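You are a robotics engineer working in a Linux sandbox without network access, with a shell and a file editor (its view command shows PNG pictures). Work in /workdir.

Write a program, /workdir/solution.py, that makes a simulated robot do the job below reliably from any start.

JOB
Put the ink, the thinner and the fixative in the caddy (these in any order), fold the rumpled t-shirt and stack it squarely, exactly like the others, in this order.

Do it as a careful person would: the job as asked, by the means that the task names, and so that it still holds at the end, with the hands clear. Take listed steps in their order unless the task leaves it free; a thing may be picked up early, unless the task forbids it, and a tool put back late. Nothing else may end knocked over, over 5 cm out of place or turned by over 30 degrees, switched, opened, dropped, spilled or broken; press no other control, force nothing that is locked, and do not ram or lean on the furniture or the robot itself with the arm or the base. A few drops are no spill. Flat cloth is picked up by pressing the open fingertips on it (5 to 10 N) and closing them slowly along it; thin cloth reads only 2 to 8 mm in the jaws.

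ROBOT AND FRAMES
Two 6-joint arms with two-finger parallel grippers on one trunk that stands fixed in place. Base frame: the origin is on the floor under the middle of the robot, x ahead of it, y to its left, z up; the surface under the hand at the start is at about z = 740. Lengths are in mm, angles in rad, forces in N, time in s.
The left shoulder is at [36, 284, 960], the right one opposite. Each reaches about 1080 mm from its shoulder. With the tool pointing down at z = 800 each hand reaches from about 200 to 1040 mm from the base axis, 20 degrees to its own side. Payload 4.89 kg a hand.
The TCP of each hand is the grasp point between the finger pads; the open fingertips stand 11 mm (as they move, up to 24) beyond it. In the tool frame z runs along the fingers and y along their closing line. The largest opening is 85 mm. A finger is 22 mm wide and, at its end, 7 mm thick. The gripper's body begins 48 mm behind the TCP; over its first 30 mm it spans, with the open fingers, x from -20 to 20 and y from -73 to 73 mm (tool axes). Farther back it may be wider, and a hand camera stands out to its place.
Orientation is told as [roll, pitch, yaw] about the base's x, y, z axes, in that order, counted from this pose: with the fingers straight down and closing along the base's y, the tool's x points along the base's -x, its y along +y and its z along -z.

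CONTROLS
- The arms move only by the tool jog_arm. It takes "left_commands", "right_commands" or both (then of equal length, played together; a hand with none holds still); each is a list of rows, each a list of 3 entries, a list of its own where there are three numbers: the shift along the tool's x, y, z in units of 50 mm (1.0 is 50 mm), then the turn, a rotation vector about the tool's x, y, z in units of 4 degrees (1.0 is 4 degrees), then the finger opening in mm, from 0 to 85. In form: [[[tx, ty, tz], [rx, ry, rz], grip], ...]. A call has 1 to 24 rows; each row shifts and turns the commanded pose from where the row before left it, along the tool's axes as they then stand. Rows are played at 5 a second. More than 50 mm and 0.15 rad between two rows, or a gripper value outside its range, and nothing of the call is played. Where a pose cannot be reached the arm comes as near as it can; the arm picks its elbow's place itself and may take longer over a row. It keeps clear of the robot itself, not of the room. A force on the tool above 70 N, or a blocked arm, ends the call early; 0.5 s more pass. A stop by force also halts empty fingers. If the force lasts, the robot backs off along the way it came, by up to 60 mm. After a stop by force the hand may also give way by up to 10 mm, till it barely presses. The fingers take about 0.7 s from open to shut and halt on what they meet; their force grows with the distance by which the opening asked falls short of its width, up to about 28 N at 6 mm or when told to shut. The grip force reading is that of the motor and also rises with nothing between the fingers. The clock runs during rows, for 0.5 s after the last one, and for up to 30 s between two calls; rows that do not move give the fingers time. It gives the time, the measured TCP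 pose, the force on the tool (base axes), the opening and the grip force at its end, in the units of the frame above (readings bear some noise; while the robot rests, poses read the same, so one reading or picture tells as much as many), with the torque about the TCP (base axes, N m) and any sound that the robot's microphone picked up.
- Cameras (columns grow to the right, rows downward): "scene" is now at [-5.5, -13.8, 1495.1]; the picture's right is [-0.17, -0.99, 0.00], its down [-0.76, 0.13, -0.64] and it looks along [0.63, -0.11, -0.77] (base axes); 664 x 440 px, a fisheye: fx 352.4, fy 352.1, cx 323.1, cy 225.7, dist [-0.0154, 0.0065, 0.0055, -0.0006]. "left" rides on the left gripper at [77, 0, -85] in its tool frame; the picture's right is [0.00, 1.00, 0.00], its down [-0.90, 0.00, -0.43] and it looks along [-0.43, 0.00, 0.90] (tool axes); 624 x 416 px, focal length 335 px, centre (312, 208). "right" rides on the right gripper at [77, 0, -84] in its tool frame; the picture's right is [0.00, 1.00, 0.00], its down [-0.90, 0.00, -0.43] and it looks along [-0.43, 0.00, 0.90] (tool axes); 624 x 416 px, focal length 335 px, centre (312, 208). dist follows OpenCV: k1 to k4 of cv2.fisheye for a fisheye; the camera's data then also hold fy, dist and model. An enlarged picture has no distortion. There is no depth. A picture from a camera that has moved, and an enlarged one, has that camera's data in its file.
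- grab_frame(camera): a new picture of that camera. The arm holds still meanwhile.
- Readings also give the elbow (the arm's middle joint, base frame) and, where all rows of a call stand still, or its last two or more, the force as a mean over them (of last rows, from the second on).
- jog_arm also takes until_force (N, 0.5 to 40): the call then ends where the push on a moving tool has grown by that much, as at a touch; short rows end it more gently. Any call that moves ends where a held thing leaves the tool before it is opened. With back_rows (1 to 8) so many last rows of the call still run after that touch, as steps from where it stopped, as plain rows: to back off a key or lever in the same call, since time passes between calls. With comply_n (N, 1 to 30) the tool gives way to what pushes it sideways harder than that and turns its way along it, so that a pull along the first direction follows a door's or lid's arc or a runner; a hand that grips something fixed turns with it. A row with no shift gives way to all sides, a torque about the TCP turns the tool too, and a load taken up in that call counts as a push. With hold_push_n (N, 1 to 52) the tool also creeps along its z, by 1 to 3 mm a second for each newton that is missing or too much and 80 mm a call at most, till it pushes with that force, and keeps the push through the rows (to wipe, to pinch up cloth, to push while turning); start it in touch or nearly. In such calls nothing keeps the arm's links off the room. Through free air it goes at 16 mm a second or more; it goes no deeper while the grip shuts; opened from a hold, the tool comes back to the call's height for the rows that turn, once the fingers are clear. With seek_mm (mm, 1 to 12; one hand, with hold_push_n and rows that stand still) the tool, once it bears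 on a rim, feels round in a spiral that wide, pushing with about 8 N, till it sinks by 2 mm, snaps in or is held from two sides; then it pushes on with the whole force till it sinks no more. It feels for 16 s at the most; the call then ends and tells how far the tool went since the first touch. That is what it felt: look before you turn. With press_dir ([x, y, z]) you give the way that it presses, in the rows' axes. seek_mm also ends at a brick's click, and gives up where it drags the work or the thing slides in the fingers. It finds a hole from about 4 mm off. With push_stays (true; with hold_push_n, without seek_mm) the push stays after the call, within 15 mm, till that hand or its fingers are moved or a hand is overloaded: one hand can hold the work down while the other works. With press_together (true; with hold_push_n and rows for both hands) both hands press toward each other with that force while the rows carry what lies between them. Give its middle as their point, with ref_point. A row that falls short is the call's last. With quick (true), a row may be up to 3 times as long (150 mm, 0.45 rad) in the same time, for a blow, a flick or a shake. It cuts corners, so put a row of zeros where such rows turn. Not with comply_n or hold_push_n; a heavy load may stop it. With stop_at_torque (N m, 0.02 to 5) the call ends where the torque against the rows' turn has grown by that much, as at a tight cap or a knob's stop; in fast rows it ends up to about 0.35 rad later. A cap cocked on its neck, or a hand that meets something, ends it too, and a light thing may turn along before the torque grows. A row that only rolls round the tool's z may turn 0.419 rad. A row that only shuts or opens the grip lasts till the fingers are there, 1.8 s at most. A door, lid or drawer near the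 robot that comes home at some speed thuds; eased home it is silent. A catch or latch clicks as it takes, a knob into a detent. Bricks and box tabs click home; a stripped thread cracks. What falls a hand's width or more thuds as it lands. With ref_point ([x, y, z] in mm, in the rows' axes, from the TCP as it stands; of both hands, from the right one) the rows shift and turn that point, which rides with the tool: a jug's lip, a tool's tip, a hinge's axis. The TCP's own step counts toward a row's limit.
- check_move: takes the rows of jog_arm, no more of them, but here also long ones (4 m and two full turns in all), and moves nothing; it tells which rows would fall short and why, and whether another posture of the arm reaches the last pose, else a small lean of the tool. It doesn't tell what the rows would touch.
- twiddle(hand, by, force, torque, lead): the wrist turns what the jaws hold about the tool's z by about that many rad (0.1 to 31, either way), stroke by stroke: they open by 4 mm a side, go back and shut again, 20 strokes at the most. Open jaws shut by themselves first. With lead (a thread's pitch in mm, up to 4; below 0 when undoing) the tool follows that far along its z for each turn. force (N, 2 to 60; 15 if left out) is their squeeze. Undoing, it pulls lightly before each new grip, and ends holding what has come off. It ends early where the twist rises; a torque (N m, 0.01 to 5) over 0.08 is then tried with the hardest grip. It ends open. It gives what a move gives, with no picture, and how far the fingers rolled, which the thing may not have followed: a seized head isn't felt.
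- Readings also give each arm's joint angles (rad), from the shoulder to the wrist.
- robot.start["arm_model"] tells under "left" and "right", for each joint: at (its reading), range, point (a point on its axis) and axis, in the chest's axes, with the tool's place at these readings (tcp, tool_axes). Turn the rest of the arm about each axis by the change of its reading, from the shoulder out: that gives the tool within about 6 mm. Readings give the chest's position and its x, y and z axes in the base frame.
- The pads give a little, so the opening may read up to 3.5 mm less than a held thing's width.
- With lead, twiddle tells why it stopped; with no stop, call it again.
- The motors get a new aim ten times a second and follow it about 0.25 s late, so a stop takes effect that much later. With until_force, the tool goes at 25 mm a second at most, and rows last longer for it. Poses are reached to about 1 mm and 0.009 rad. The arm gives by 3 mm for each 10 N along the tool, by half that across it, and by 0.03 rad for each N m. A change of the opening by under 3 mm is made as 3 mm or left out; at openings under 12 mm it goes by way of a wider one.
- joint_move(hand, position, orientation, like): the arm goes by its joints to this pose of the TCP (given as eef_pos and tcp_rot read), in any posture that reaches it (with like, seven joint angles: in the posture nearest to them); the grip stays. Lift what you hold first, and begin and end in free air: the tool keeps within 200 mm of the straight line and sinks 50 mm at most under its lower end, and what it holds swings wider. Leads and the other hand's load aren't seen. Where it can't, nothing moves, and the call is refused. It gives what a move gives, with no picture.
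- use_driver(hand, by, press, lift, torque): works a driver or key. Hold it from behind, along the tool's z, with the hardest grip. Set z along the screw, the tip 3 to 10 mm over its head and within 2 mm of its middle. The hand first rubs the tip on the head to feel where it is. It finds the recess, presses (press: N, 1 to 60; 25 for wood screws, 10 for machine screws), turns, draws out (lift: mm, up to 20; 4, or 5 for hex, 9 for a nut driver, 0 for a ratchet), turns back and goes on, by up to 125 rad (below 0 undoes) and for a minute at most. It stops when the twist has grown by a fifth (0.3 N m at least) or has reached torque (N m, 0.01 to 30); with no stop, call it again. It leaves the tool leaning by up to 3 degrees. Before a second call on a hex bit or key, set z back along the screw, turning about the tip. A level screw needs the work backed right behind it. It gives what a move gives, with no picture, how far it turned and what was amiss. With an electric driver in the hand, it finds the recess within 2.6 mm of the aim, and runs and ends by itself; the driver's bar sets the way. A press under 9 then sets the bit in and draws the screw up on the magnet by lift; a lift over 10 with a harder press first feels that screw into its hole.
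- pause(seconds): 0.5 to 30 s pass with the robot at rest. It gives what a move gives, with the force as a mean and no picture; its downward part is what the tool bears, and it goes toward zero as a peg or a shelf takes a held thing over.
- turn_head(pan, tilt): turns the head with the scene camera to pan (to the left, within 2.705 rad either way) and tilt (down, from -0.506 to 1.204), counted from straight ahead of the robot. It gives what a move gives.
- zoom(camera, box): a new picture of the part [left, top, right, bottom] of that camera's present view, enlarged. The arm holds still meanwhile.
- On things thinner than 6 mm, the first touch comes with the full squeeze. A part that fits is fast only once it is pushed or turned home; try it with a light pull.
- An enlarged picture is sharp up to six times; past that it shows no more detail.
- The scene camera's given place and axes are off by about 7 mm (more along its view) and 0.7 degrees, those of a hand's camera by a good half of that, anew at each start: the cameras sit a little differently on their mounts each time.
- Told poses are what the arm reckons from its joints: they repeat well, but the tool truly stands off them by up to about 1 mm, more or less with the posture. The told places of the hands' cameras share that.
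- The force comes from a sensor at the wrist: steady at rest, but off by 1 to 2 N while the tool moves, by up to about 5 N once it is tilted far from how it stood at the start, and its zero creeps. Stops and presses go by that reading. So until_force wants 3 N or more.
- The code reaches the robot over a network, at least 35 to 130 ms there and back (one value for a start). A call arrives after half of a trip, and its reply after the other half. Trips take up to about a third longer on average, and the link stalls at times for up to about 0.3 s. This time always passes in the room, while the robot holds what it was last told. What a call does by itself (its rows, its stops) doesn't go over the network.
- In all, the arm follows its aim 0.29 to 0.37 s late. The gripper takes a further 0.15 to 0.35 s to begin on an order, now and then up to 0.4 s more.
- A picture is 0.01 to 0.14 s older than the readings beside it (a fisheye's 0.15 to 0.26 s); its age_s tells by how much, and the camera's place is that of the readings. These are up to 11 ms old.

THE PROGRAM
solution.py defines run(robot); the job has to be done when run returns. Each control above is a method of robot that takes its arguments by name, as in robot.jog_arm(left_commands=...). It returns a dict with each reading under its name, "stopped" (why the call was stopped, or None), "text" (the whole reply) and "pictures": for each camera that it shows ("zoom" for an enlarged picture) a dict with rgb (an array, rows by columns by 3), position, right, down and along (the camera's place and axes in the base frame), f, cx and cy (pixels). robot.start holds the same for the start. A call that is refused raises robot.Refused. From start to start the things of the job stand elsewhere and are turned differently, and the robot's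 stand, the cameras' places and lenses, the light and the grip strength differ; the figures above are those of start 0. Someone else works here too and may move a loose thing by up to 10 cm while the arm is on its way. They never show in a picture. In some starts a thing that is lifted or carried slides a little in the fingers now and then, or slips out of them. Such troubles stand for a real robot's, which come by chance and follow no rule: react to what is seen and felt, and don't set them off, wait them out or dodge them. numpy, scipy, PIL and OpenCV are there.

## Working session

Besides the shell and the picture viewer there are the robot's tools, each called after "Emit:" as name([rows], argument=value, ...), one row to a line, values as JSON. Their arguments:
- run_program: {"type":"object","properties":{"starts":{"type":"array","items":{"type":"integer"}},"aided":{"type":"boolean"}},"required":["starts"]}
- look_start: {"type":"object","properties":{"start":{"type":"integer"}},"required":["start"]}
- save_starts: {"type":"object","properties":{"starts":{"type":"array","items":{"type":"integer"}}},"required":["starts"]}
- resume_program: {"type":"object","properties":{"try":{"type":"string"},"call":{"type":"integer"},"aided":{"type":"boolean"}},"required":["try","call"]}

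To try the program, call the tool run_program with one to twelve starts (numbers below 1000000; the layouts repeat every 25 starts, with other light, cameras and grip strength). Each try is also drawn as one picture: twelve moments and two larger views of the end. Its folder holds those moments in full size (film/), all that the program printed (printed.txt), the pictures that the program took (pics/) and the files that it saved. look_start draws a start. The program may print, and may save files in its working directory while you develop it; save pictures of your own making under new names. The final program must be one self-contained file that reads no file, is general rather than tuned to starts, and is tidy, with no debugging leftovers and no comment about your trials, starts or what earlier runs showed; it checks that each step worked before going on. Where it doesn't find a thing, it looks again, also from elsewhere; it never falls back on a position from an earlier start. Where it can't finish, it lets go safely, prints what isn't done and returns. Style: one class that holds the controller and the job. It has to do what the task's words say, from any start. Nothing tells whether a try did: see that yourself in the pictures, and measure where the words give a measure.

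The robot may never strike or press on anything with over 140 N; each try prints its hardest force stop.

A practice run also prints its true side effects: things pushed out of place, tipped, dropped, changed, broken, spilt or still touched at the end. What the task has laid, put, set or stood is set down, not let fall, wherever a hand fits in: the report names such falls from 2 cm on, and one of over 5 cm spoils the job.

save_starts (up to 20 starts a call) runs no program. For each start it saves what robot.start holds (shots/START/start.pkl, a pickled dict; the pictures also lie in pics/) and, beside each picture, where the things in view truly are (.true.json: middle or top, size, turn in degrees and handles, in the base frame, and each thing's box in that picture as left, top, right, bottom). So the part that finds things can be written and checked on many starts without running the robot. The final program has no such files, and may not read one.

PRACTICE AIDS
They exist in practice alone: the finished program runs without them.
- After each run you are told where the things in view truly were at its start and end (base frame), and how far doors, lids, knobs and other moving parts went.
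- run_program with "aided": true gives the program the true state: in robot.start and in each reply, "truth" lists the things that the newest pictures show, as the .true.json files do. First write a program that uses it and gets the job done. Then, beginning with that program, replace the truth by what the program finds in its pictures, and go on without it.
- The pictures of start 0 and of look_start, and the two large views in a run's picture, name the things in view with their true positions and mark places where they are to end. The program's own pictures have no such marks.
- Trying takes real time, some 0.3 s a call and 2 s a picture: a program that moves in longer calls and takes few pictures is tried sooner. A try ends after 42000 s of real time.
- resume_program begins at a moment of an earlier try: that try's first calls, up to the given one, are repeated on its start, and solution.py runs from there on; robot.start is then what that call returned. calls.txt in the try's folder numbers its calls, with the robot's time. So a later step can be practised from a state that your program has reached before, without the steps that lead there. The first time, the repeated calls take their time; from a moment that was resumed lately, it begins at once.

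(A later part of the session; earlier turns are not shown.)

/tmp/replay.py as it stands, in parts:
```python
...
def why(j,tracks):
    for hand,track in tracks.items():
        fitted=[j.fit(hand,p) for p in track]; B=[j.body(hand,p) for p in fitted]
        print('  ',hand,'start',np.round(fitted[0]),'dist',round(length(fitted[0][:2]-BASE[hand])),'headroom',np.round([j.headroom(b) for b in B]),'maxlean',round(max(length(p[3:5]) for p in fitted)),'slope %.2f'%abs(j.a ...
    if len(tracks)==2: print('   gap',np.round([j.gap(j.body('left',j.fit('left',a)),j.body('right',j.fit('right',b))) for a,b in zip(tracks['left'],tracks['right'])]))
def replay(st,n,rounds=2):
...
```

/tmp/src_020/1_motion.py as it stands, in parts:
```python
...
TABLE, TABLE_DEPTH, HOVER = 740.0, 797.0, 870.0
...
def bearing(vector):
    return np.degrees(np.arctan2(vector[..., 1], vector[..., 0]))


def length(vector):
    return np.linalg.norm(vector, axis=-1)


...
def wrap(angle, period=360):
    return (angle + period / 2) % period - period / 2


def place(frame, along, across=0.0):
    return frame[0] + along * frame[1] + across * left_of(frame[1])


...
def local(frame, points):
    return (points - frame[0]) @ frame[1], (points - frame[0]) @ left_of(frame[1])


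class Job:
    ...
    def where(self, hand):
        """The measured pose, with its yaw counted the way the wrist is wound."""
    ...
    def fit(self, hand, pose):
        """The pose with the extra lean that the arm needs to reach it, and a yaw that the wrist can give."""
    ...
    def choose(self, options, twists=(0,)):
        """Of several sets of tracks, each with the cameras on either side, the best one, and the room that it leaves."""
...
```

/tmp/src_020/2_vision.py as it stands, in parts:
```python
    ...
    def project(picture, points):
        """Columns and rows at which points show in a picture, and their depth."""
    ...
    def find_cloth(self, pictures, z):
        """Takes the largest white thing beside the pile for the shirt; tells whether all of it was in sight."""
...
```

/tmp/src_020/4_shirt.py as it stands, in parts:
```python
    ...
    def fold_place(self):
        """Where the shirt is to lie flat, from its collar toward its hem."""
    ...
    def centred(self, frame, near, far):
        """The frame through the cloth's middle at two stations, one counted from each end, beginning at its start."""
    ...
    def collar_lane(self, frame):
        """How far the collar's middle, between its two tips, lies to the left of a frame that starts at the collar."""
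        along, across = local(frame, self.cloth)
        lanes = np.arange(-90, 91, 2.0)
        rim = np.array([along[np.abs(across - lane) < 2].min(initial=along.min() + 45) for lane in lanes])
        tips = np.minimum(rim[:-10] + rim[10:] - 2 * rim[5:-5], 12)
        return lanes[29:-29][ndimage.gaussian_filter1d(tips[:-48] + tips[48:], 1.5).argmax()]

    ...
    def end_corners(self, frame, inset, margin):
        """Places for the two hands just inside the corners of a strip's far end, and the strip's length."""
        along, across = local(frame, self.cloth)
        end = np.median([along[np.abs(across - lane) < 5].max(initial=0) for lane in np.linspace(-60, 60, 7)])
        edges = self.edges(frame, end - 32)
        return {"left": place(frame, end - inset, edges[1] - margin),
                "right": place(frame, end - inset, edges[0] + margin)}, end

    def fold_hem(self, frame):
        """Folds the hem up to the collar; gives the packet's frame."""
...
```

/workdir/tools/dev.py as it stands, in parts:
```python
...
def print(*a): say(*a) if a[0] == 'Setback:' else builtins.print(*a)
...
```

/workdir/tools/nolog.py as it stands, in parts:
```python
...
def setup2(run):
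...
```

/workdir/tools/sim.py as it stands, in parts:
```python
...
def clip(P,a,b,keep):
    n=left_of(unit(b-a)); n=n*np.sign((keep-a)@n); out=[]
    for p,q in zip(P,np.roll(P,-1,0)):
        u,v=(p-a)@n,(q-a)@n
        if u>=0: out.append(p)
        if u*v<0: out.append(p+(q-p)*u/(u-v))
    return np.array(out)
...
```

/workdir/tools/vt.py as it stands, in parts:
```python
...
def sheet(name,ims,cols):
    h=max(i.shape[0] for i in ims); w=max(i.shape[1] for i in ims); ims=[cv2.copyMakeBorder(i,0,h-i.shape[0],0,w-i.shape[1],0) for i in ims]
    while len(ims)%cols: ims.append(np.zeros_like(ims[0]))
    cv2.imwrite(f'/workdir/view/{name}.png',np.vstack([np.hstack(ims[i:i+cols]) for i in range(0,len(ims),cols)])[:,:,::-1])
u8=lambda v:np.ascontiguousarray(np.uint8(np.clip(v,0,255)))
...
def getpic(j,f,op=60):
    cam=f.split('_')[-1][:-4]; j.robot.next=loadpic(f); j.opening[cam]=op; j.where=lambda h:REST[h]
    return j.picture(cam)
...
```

```bash
cd /workdir; cat tools/ends2.py; export OMP_NUM_THREADS=1; python3 tools/ends2.py 020 e020 250 253 255 257 260 263 265 270 271 272 274
```

```text
"""ends2.py PRE OUT starts: pile before / last hand view / last head view"""
import sys; exec(open('/workdir/tools/nolog.py').read())
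pre,out=sys.argv[1:3]; ims=[]
def fine(j,P,fr,z,s=1.0):
    a,b=np.arange(165,-165,-s),np.arange(150,-150,-s)
    Q=place(fr,a[:,None,None],b[None,:,None]); Q=np.dstack([Q,np.full(Q.shape[:2],z)]); im=np.zeros(Q.shape,np.float32); best=np.full(Q.shape[:2],1e9)
    for p in P:
        c,r,_=j.project(p,Q); ok=cv2.remap(p['free'],c,r,cv2.INTER_NEAREST)>0; ok|=p.get('model')=='fisheye'; d=np.where(ok,length(Q[...,:2]-p['position'][:2]),1e9); t=d<best; im[t]=cv2.remap(np.float32(p['rgb']),c,r,cv2.INTER_CUBIC)[t]; best=np.minimum(best,d)
    im=u8(im*215/np.percentile(im,95)); cv2.rectangle(im,(int((150-94.5)/s),int((165-114.5)/s)),(int((150+94.5)/s),int((165+114.5)/s)),(0,255,0)); return im
for st in sys.argv[3:]:
    run=f'{pre}_start{st}'; j,G,k=setup2(run); fr=j.pile[0]
    W=[i for i,g in enumerate(G) if g['kind']=='wide' and len(g['f'])==2 and length(np.array(json.load(open(g['f'][1][:-4]+'.json'))['position'][:2])-fr[0])<120]; i=W[-1]
    P=[getpic(j,f) for f in G[i]['f']]; j.survey=lambda *a:P; fault=j.stack_fault()
    held=[g for g in G[W[-2]:i] if g['kind']=='scene']; off=[j.collar_offset(getpic(j,held[0]['f'][0]),getpic(j,g['f'][0])) for g in held[1:]]
    print(st,'t',G[i]['t'],'fault %.0f'%fault,'offsets',[o and tuple(np.round(o).astype(int).tolist()) for o in off])
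    last=[g for g in G[i:] if g['kind']=='scene']
    for im in (fine(j,P,fr,798),fine(j,[getpic(j,(last or held)[0]['f'][0])],fr,798)): cv2.putText(im,st,(3,14),0,.5,(255,255,0)); ims.append(im)
sheet(out,ims,6)
250 t 377.0 fault 12 offsets [(9, -11)]
253 t 359.3 fault 7 offsets [(-13, 13), (-4, 8)]
255 t 334.0 fault 7 offsets [(1, 0)]
257 t 329.5 fault 15 offsets [None, (-4, -1)]
260 t 332.6 fault 16 offsets [(13, -18), (-2, -3)]
263 t 332.2 fault 8 offsets [(-28, -3), (10, 7), (-2, 8)]
265 t 317.5 fault 14 offsets [(18, 2), (-2, 1)]
270 t 305.7 fault 15 offsets [(10, -16), (-1, 0)]
271 t 396.3 fault 18 offsets [(-9, 0), (0, -1)]
272 t 328.2 fault 14 offsets [(-2, -2)]
274 t 309.4 fault 7 offsets [(-1, -10)]
```

View /workdir/view/e020.png

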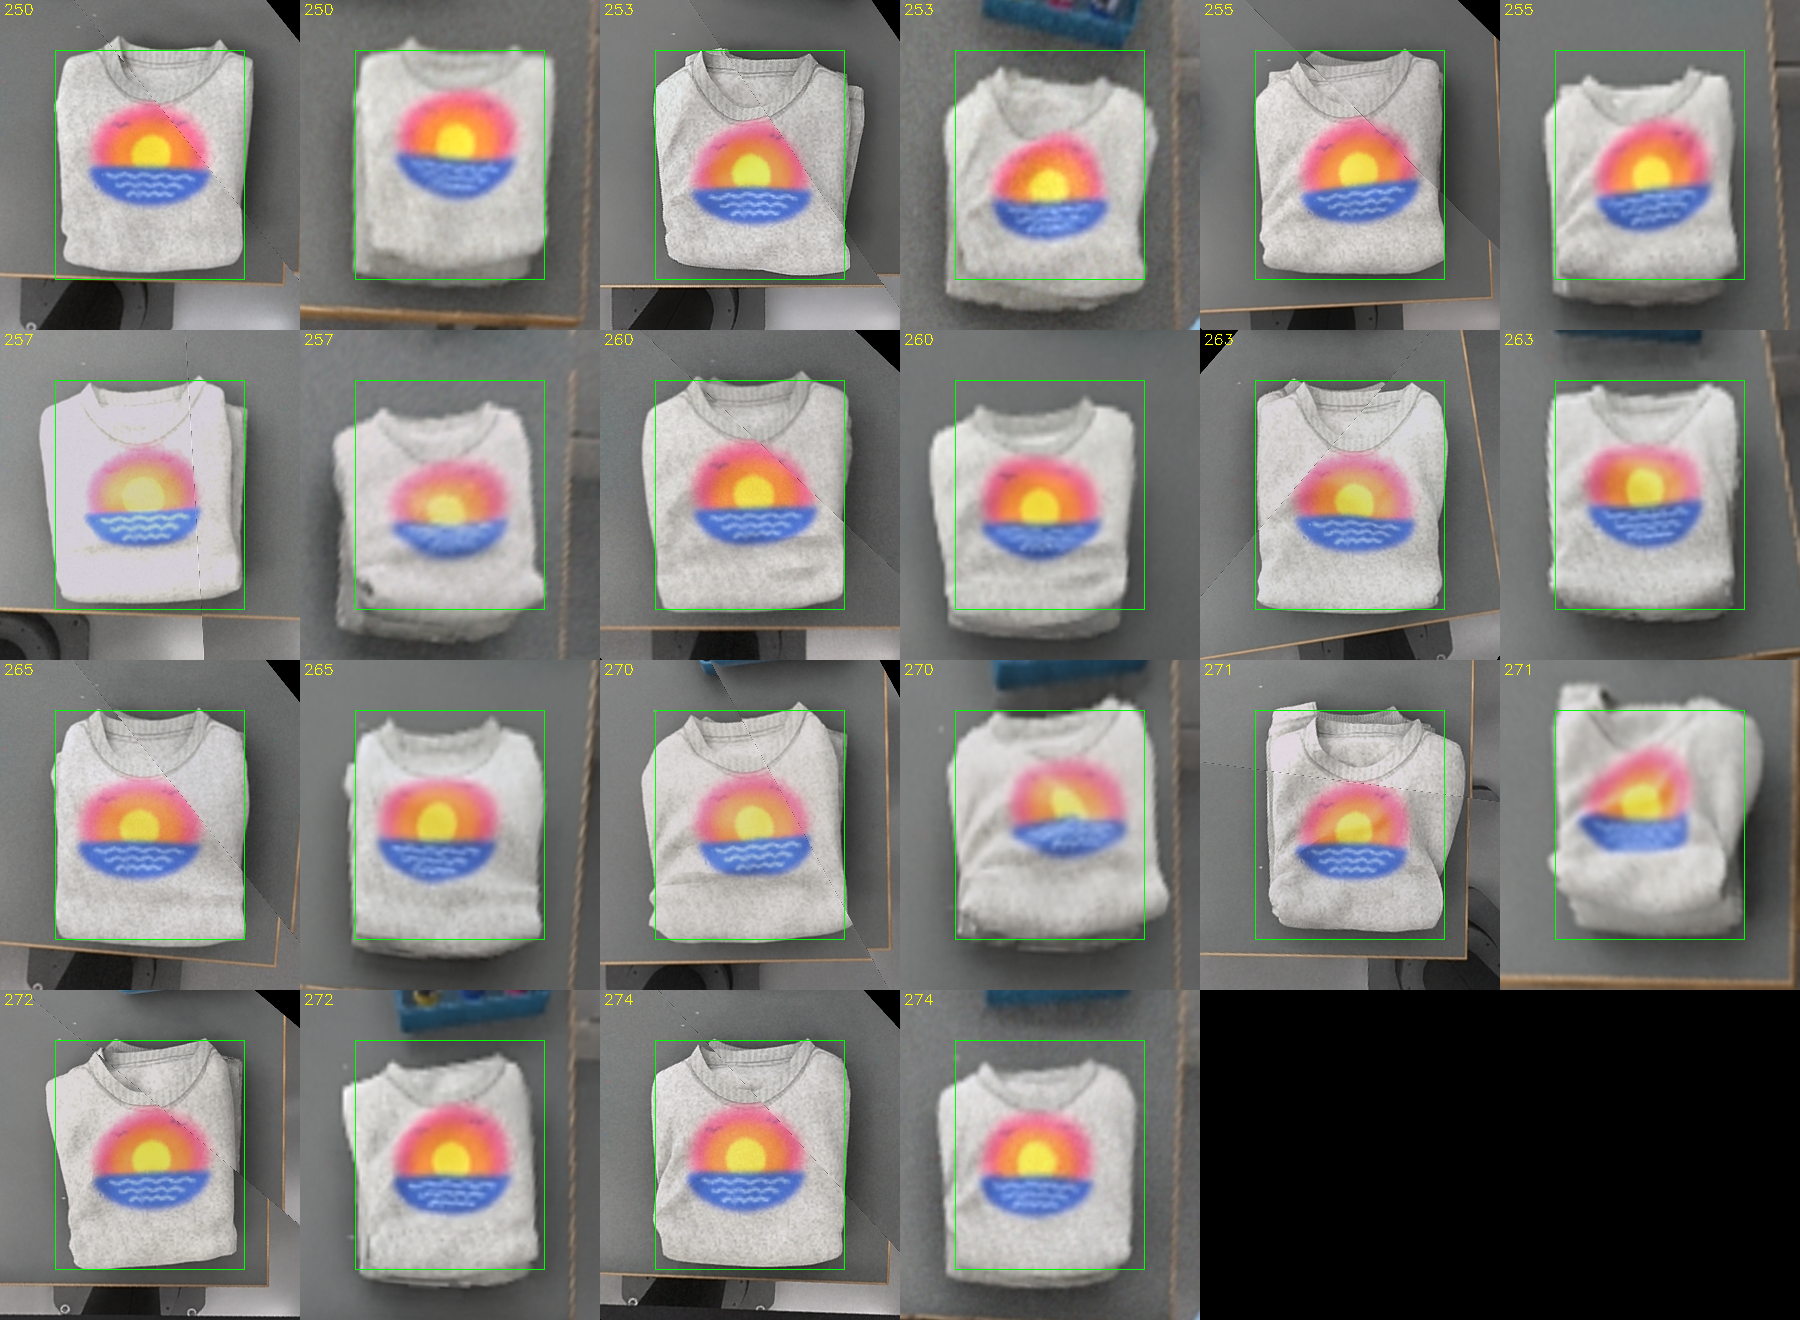

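```bash
cd /workdir; export OMP_NUM_THREADS=1; cat tools/story.py; ls runs/020_start271/film runs/020_start271; python3 tools/story.py 020_start252 s252 90 6
```

```text
"""story.py RUN OUT [from_t] [cols] [scale]: every look at the shirt"""
import sys; exec(open('/workdir/tools/nolog.py').read())
run,out=sys.argv[1:3]; t0=float(sys.argv[3]) if len(sys.argv)>3 else 0; j,G,k=setup2(run); ims=[]
for g in G[k+1:]:
    if g['t']<t0 or g['kind'] not in('wide','scene'): continue
    P=[getpic(j,f) for f in g['f']]; ok=j.find_cloth(P,746); v=j.top_view(P,746)[0]; im=u8(v*200/np.percentile(v[v.max(2)>0],96))
    for b in j.boxes.values(): poly(im,boxpts(b),(255,128,0))
    tag='%d %ds %s'%(g['n'],g['t'],g['kind'][0])
    if j.cloth_centre is not None:
        poly(im,j.outline,(0,255,0)); hem=j.find_hem(None)
        try: fr=hem and j.flat_frame(hem)
        except RuntimeError: fr=None
        if hem: poly(im,hem,(255,0,0),False)
        tag+=' %s%s%s p%d'%('' if ok else '?','H' if hem else '','F' if fr else '',j.face_up)
    ims.append(crop(im,230,1200,-350,720,float(sys.argv[5]) if len(sys.argv)>5 else .62,tag))
sheet(out,ims,int(sys.argv[4]) if len(sys.argv)>4 else 6)
runs/020_start271:
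calls.txt
film
film.png
pics
printed.txt
solution.py

runs/020_start271/film:
00_0s.png
01_23s.png
02_43s.png
03_71s.png
04_93s.png
05_112s.png
06_136s.png
07_177s.png
08_222s.png
09_299s.png
10_363s.png
11_408s.png
```

View /workdir/view/s252.png

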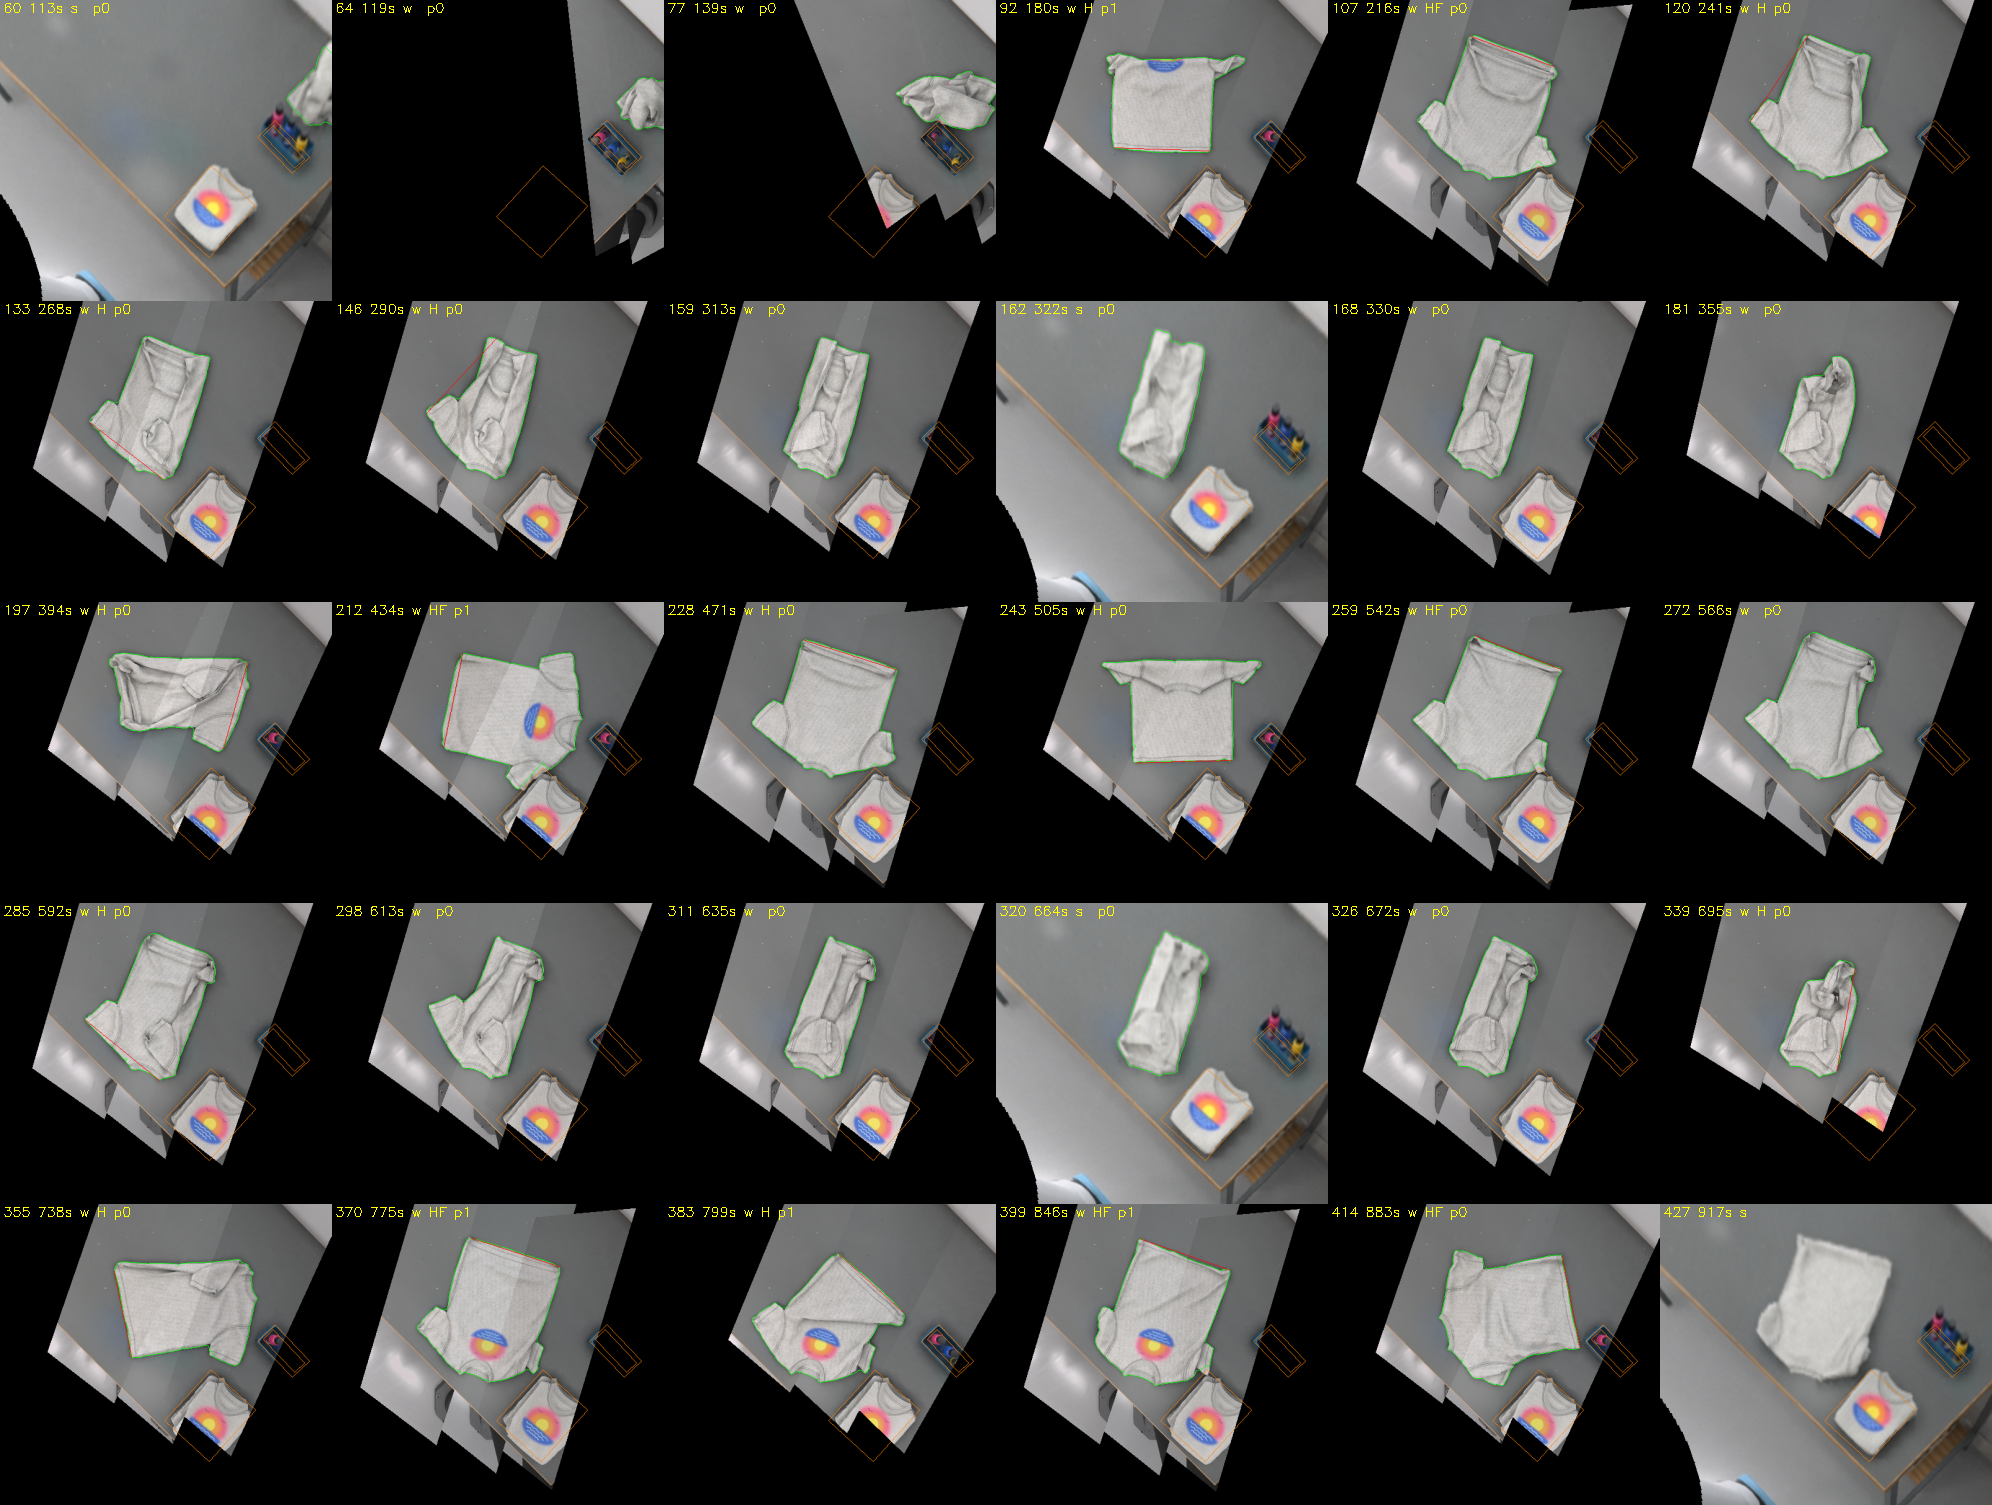

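View /workdir/runs/020_start271/film.png

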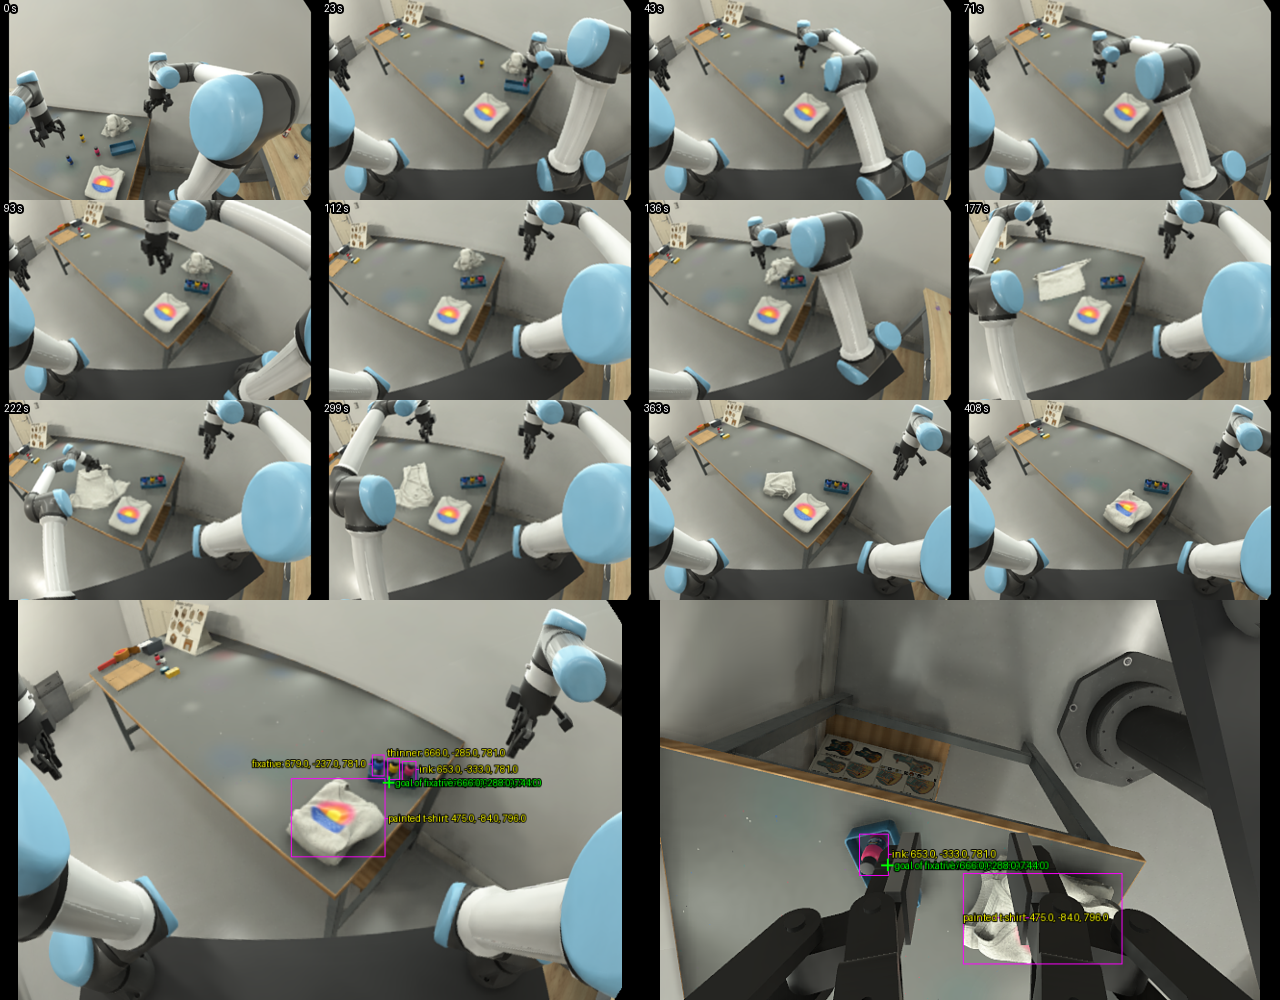

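```bash
cd /workdir; export OMP_NUM_THREADS=1; python3 tools/story.py 020_start271 s271 150 5 0.8 & python3 tools/story.py 020_start253 s253 130 5 0.8; wait
cat > /tmp/hem.py <<'E'
exec(open('/workdir/tools/nolog.py').read())
exec(open('/tmp/replay.py').read().split('def replay')[0].split('\n',1)[1])
for st,n in ((252,159),(252,311)):
    j,G,k=setup2(f'020_start{st}'); D={g['n']:g for g in G}; j.find_cloth([getpic(j,f) for f in D[n]['f']],TABLE+10)
    fp=j.fold_place(); fr=j.centred(fp,90,50); print('fold place',fp[0].round(),bearing(fp[1]),'strip',fr[0].round(),bearing(fr[1]).round(),local(fr,j.cloth)[0].max())
    def grasp(options,twists,*a,**k):
        t,room=j.choose(options,twists); print('room',room); why(j,t); raise Done
    j.grasp=grasp
    try: j.fold_hem(fr)
    except Done: pass
E
python3 /tmp/hem.py; sed -n 310,322p runs/020_start252/calls.txt
```

```text
fold place [620. 266.] -20.0 strip [645. 253.] -16.0 432.33881344578043
room -14.748011505238303
   left start [1038.  209.  740.   17.  -23.  -61.    0.] dist 1001 headroom [ 39.  97. 134. 134. 130.  90.  46.] maxlean 41 slope 0.07
   right start [1001.   80.  740.   35.   32.   49.    0.] dist 1066 headroom [-15.  68. 134. 134.  91.  52.   8.] maxlean 47 slope 0.09
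   gap [111. 111. 110. 106. 103. 101. 100.]
fold place [620. 266.] -20.0 strip [652. 256.] -20.0 436.42038731335253
room 3.1518529016138928
   left start [1055.  182.  740.   23.  -24.  -50.    0.] dist 1023 headroom [ 28.  94. 134. 134. 134.  94.  44.] maxlean 41 slope 0.05
   right start [1007.   54.  740.   32.   29.   45.    0.] dist 1059 headroom [  3.  79. 134. 134.  97.  56.   8.] maxlean 43 slope 0.03
   gap [111. 109. 105. 104. 102.  99.  98.]
310 635.5 s jog_arm
311 635.6 s grab_frame
312 641.5 s jog_arm
313 643.4 s jog_arm
314 645.4 s jog_arm
315 651.2 s jog_arm
316 654.9 s jog_arm
317 656.5 s jog_arm
318 662.8 s jog_arm
319 663.9 s turn_head
320 664.1 s grab_frame
321 667.8 s jog_arm
322 668.0 s grab_frame
```

View /workdir/view/s271.png

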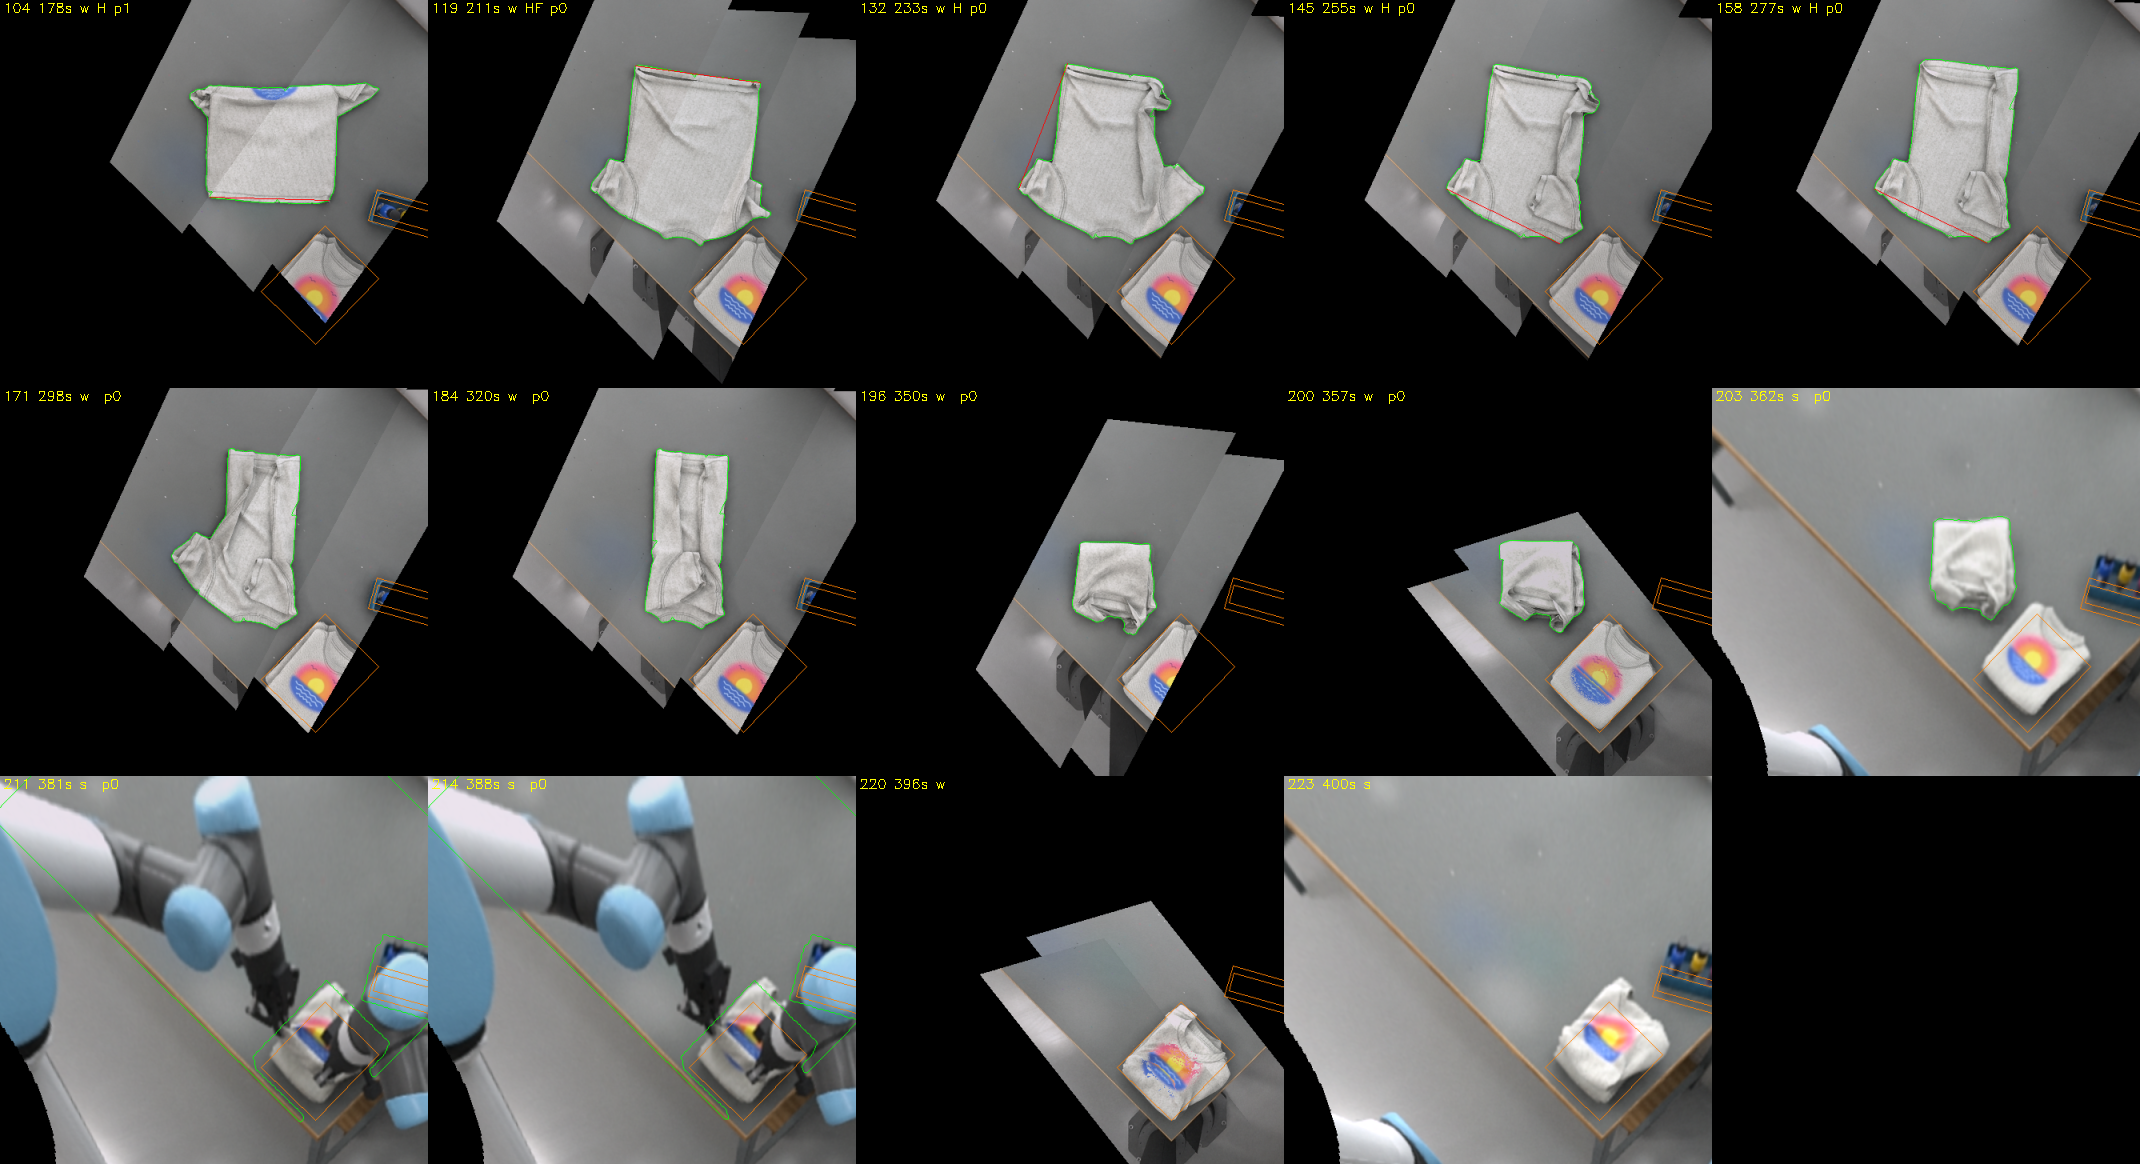

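View /workdir/view/s253.png

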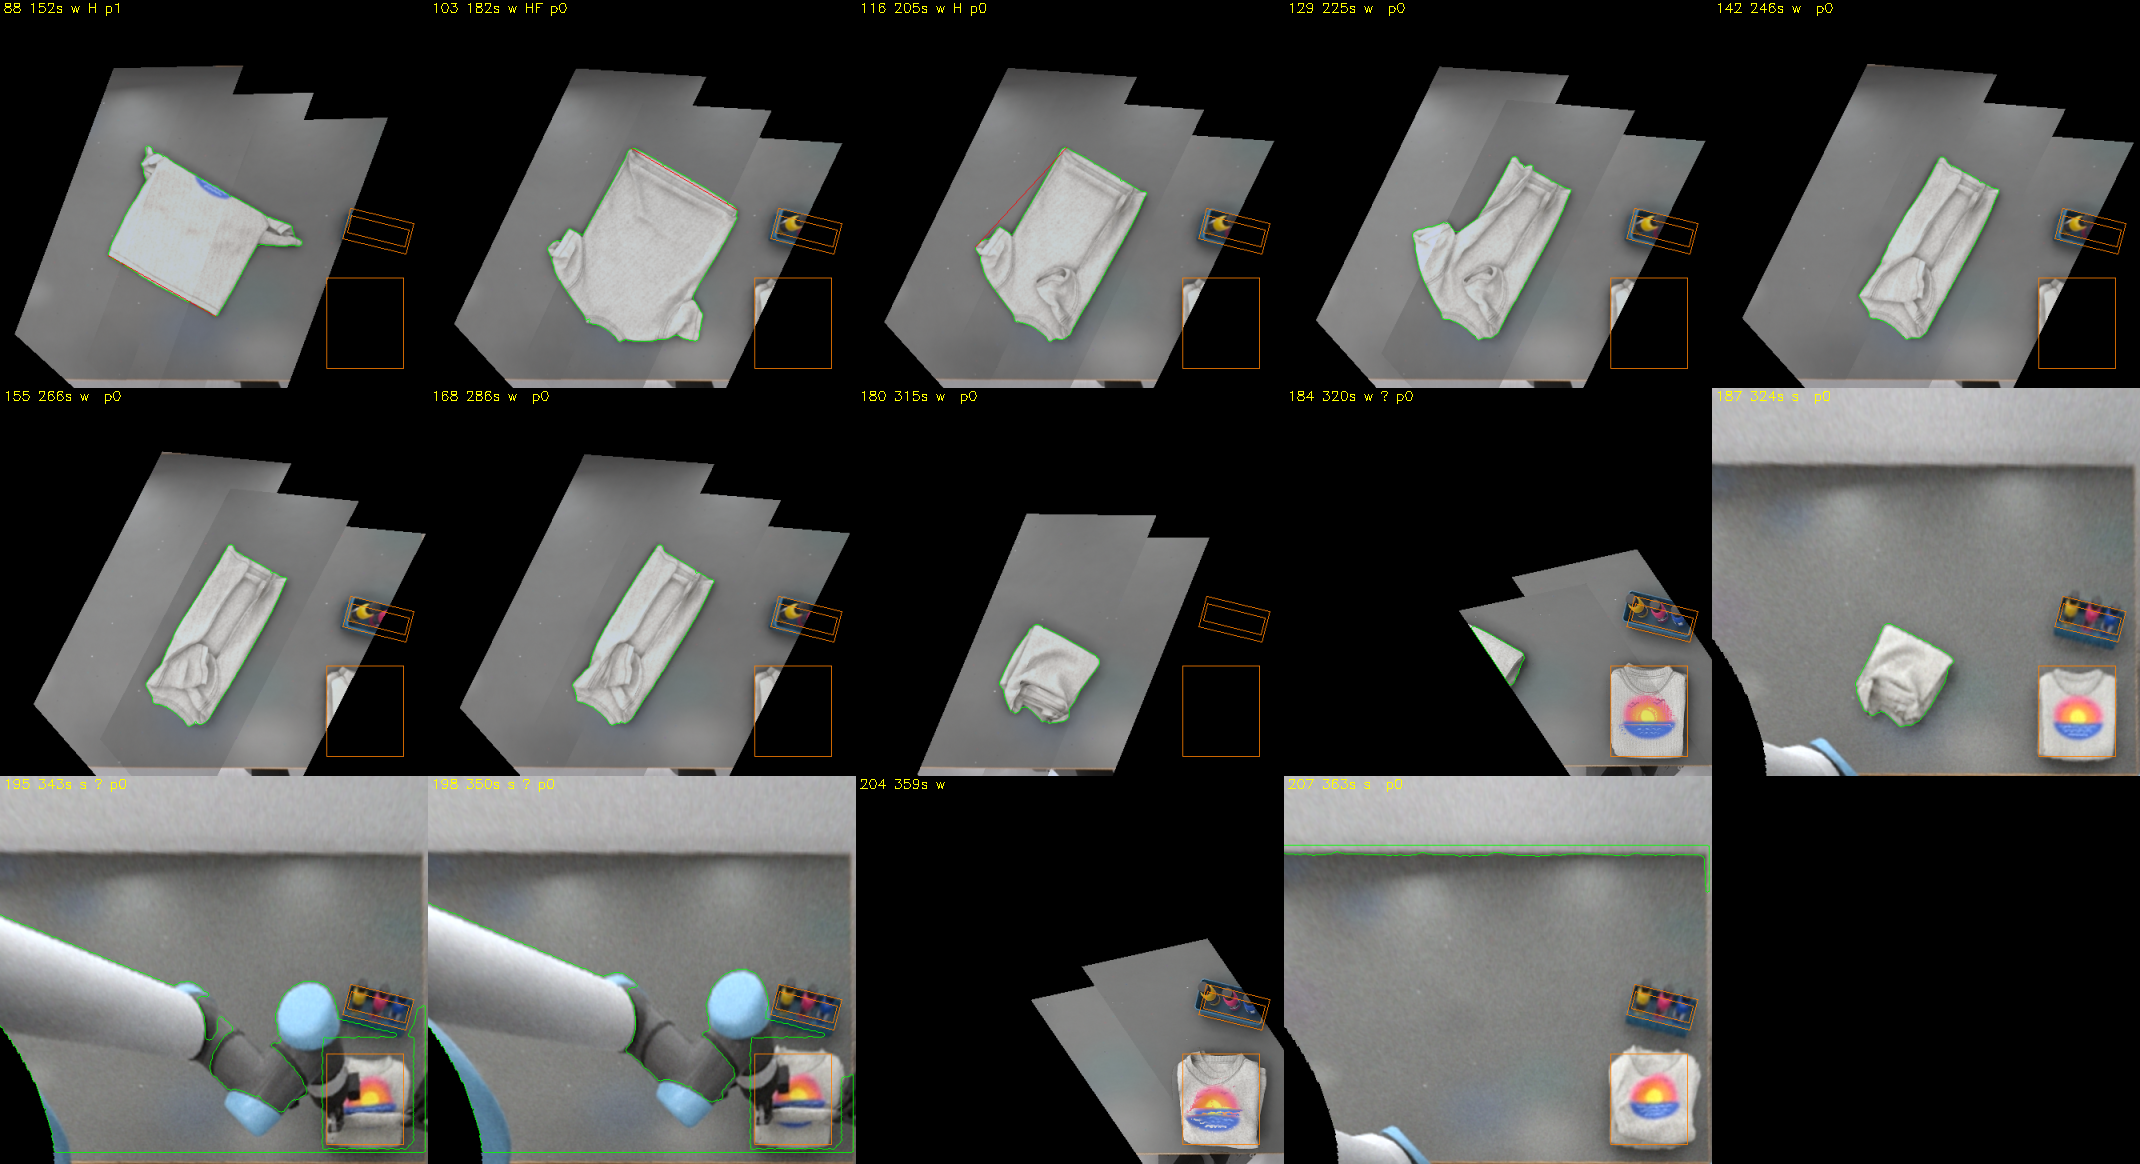

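```bash
cd /workdir; export OMP_NUM_THREADS=1; cat > tools/hems.py <<'E'
"""hems.py OUT runs: strip before / packet after the hem fold / final stack"""
import sys; exec(open('/workdir/tools/nolog.py').read())
out=sys.argv[1]; ims=[]
def fine(j,P,fr,z,a0,a1,s=1.0):
    a,b=np.arange(a1,a0,-s),np.arange(130,-130,-s)
    Q=place(fr,a[:,None,None],b[None,:,None]); Q=np.dstack([Q,np.full(Q.shape[:2],z)]); im=np.zeros(Q.shape,np.float32); best=np.full(Q.shape[:2],1e9)
    for p in P:
        c,r,_=j.project(p,Q); ok=cv2.remap(p['free'],c,r,cv2.INTER_NEAREST)>0; d=np.where(ok,length(Q[...,:2].mean((0,1))-p['position'][:2]),1e9); t=d<best; im[t]=cv2.remap(np.float32(p['rgb']),c,r,cv2.INTER_CUBIC)[t]; best=np.minimum(best,d)
    im=im/np.percentile(im,95); return u8(np.clip(im,0,2)**1.6*225)
for run in sys.argv[2:]:
    j,G,k=setup2(run); fp=j.fold_place()
    i=[i for i,g in enumerate(G) if i>k+3 and g['kind']=='wide' and len(g['f'])==2 and len(G[i-1]['f'])==3 and G[i-1]['kind']=='wide'][0]
    A,B=([getpic(j,f) for f in G[q]['f']] for q in (i-1,i)); j.find_cloth(A,750); fr=j.centred(fp,90,50); fr=place(fr,0,j.collar_lane(fr)/2),fr[1]
    starts,end=j.end_corners(fr,28,20); a=fine(j,A,fr,750,-35,455); b=fine(j,B,fr,758,-35,245)
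    def grasp(options,twists,*x,**kw):
        t,room=j.choose(options,twists); print(run,'end %.0f room %.0f'%(end,room),*[(h[0],np.round(local(fr,t[h][0][:2])).tolist(),np.round(local(fr,t[h][-1][:2])).tolist(),'lean',[np.round(local((0*fr[0],fr[1]),j.fit(h,t[h][q])[3:5])).tolist() for q in (0,-1)],'yaw',round(wrap(t[h][0][5]-bearing(fr[1])))) for h in t],flush=True)
        for h in t:
            u,v=local(fr,t[h][0][:2]); cv2.circle(a,(int(130-v),int(455-u)),3,(255,0,0),-1)
            u,v=local(fr,t[h][-1][:2]); cv2.circle(b,(int(130-v),int(245-u)),3,(255,0,0),-1)
        raise StopIteration
    j.grasp=grasp
    try: j.fold_hem(fr)
    except StopIteration: pass
    im=np.vstack([a,b]); cv2.putText(im,run[-3:],(3,14),0,.5,(255,255,0)); ims.append(im)
sheet(out,ims,6)
E
python3 tools/hems.py h020 020_start{250,253,255,257,260,263,265,270,271,272,274} > /tmp/h1.txt 2>&1 & python3 tools/hems.py h019 019_start{227,229,232,234,236,238,239,241,243,245,248} > /tmp/h2.txt 2>&1; wait; cat /tmp/h1.txt /tmp/h2.txt | tr -d "'"
```

```text
020_start250 end 448 room 50 (l, [420.0, 68.0], [51.0, 68.0], lean, [[0.0, -22.0], [18.0, -22.0]], yaw, -90) (r, [420.0, -64.0], [51.0, -64.0], lean, [[-0.0, 22.0], [18.0, 22.0]], yaw, 90)
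020_start253 end 439 room 52 (l, [411.0, 61.0], [60.0, 61.0], lean, [[-0.0, -22.0], [18.0, -22.0]], yaw, -90) (r, [411.0, -73.0], [60.0, -73.0], lean, [[0.0, 22.0], [18.0, 22.0]], yaw, 90)
020_start255 end 432 room 32 (l, [404.0, 69.0], [67.0, 69.0], lean, [[0.0, -22.0], [0.0, -22.0]], yaw, -90) (r, [404.0, -59.0], [67.0, -59.0], lean, [[8.0, 31.0], [-0.0, 22.0]], yaw, 85)
020_start257 end 436 room 53 (l, [408.0, 73.0], [63.0, 69.0], lean, [[2.0, -21.0], [35.0, -22.0]], yaw, -90) (r, [408.0, -72.0], [63.0, -69.0], lean, [[0.0, 22.0], [35.0, 22.0]], yaw, 90)
020_start260 end 421 room 53 (l, [393.0, 68.0], [78.0, 68.0], lean, [[0.0, -22.0], [18.0, -22.0]], yaw, -90) (r, [393.0, -71.0], [78.0, -70.0], lean, [[-0.0, 22.0], [18.0, 22.0]], yaw, 90)
Traceback (most recent call last):
  File "/workdir/tools/hems.py", line 12, in <module>
    i=[i for i,g in enumerate(G) if i>k+3 and g[kind]==wide and len(g[f])==2 and len(G[i-1][f])==3 and G[i-1][kind]==wide][0]
      ~~~~~~~~~~~~~~~~~~~~~~~~~~~~~~~~~~~~~~~~~~~~~~~~~~~~~~~~~~~~~~~~~~~~~~~~~~~~~~~~~~~~~~~~~~~~~~~~~~~~~~~~~~~~~~~~~~~~~~~~~~~~~~~~^^^
IndexError: list index out of range
Traceback (most recent call last):
  File "/workdir/tools/hems.py", line 12, in <module>
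    i=[i for i,g in enumerate(G) if i>k+3 and g[kind]==wide and len(g[f])==2 and len(G[i-1][f])==3 and G[i-1][kind]==wide][0]
      ~~~~~~~~~~~~~~~~~~~~~~~~~~~~~~~~~~~~~~~~~~~~~~~~~~~~~~~~~~~~~~~~~~~~~~~~~~~~~~~~~~~~~~~~~~~~~~~~~~~~~~~~~~~~~~~~~~~~~~~~~~~~~~~~^^^
IndexError: list index out of range
```

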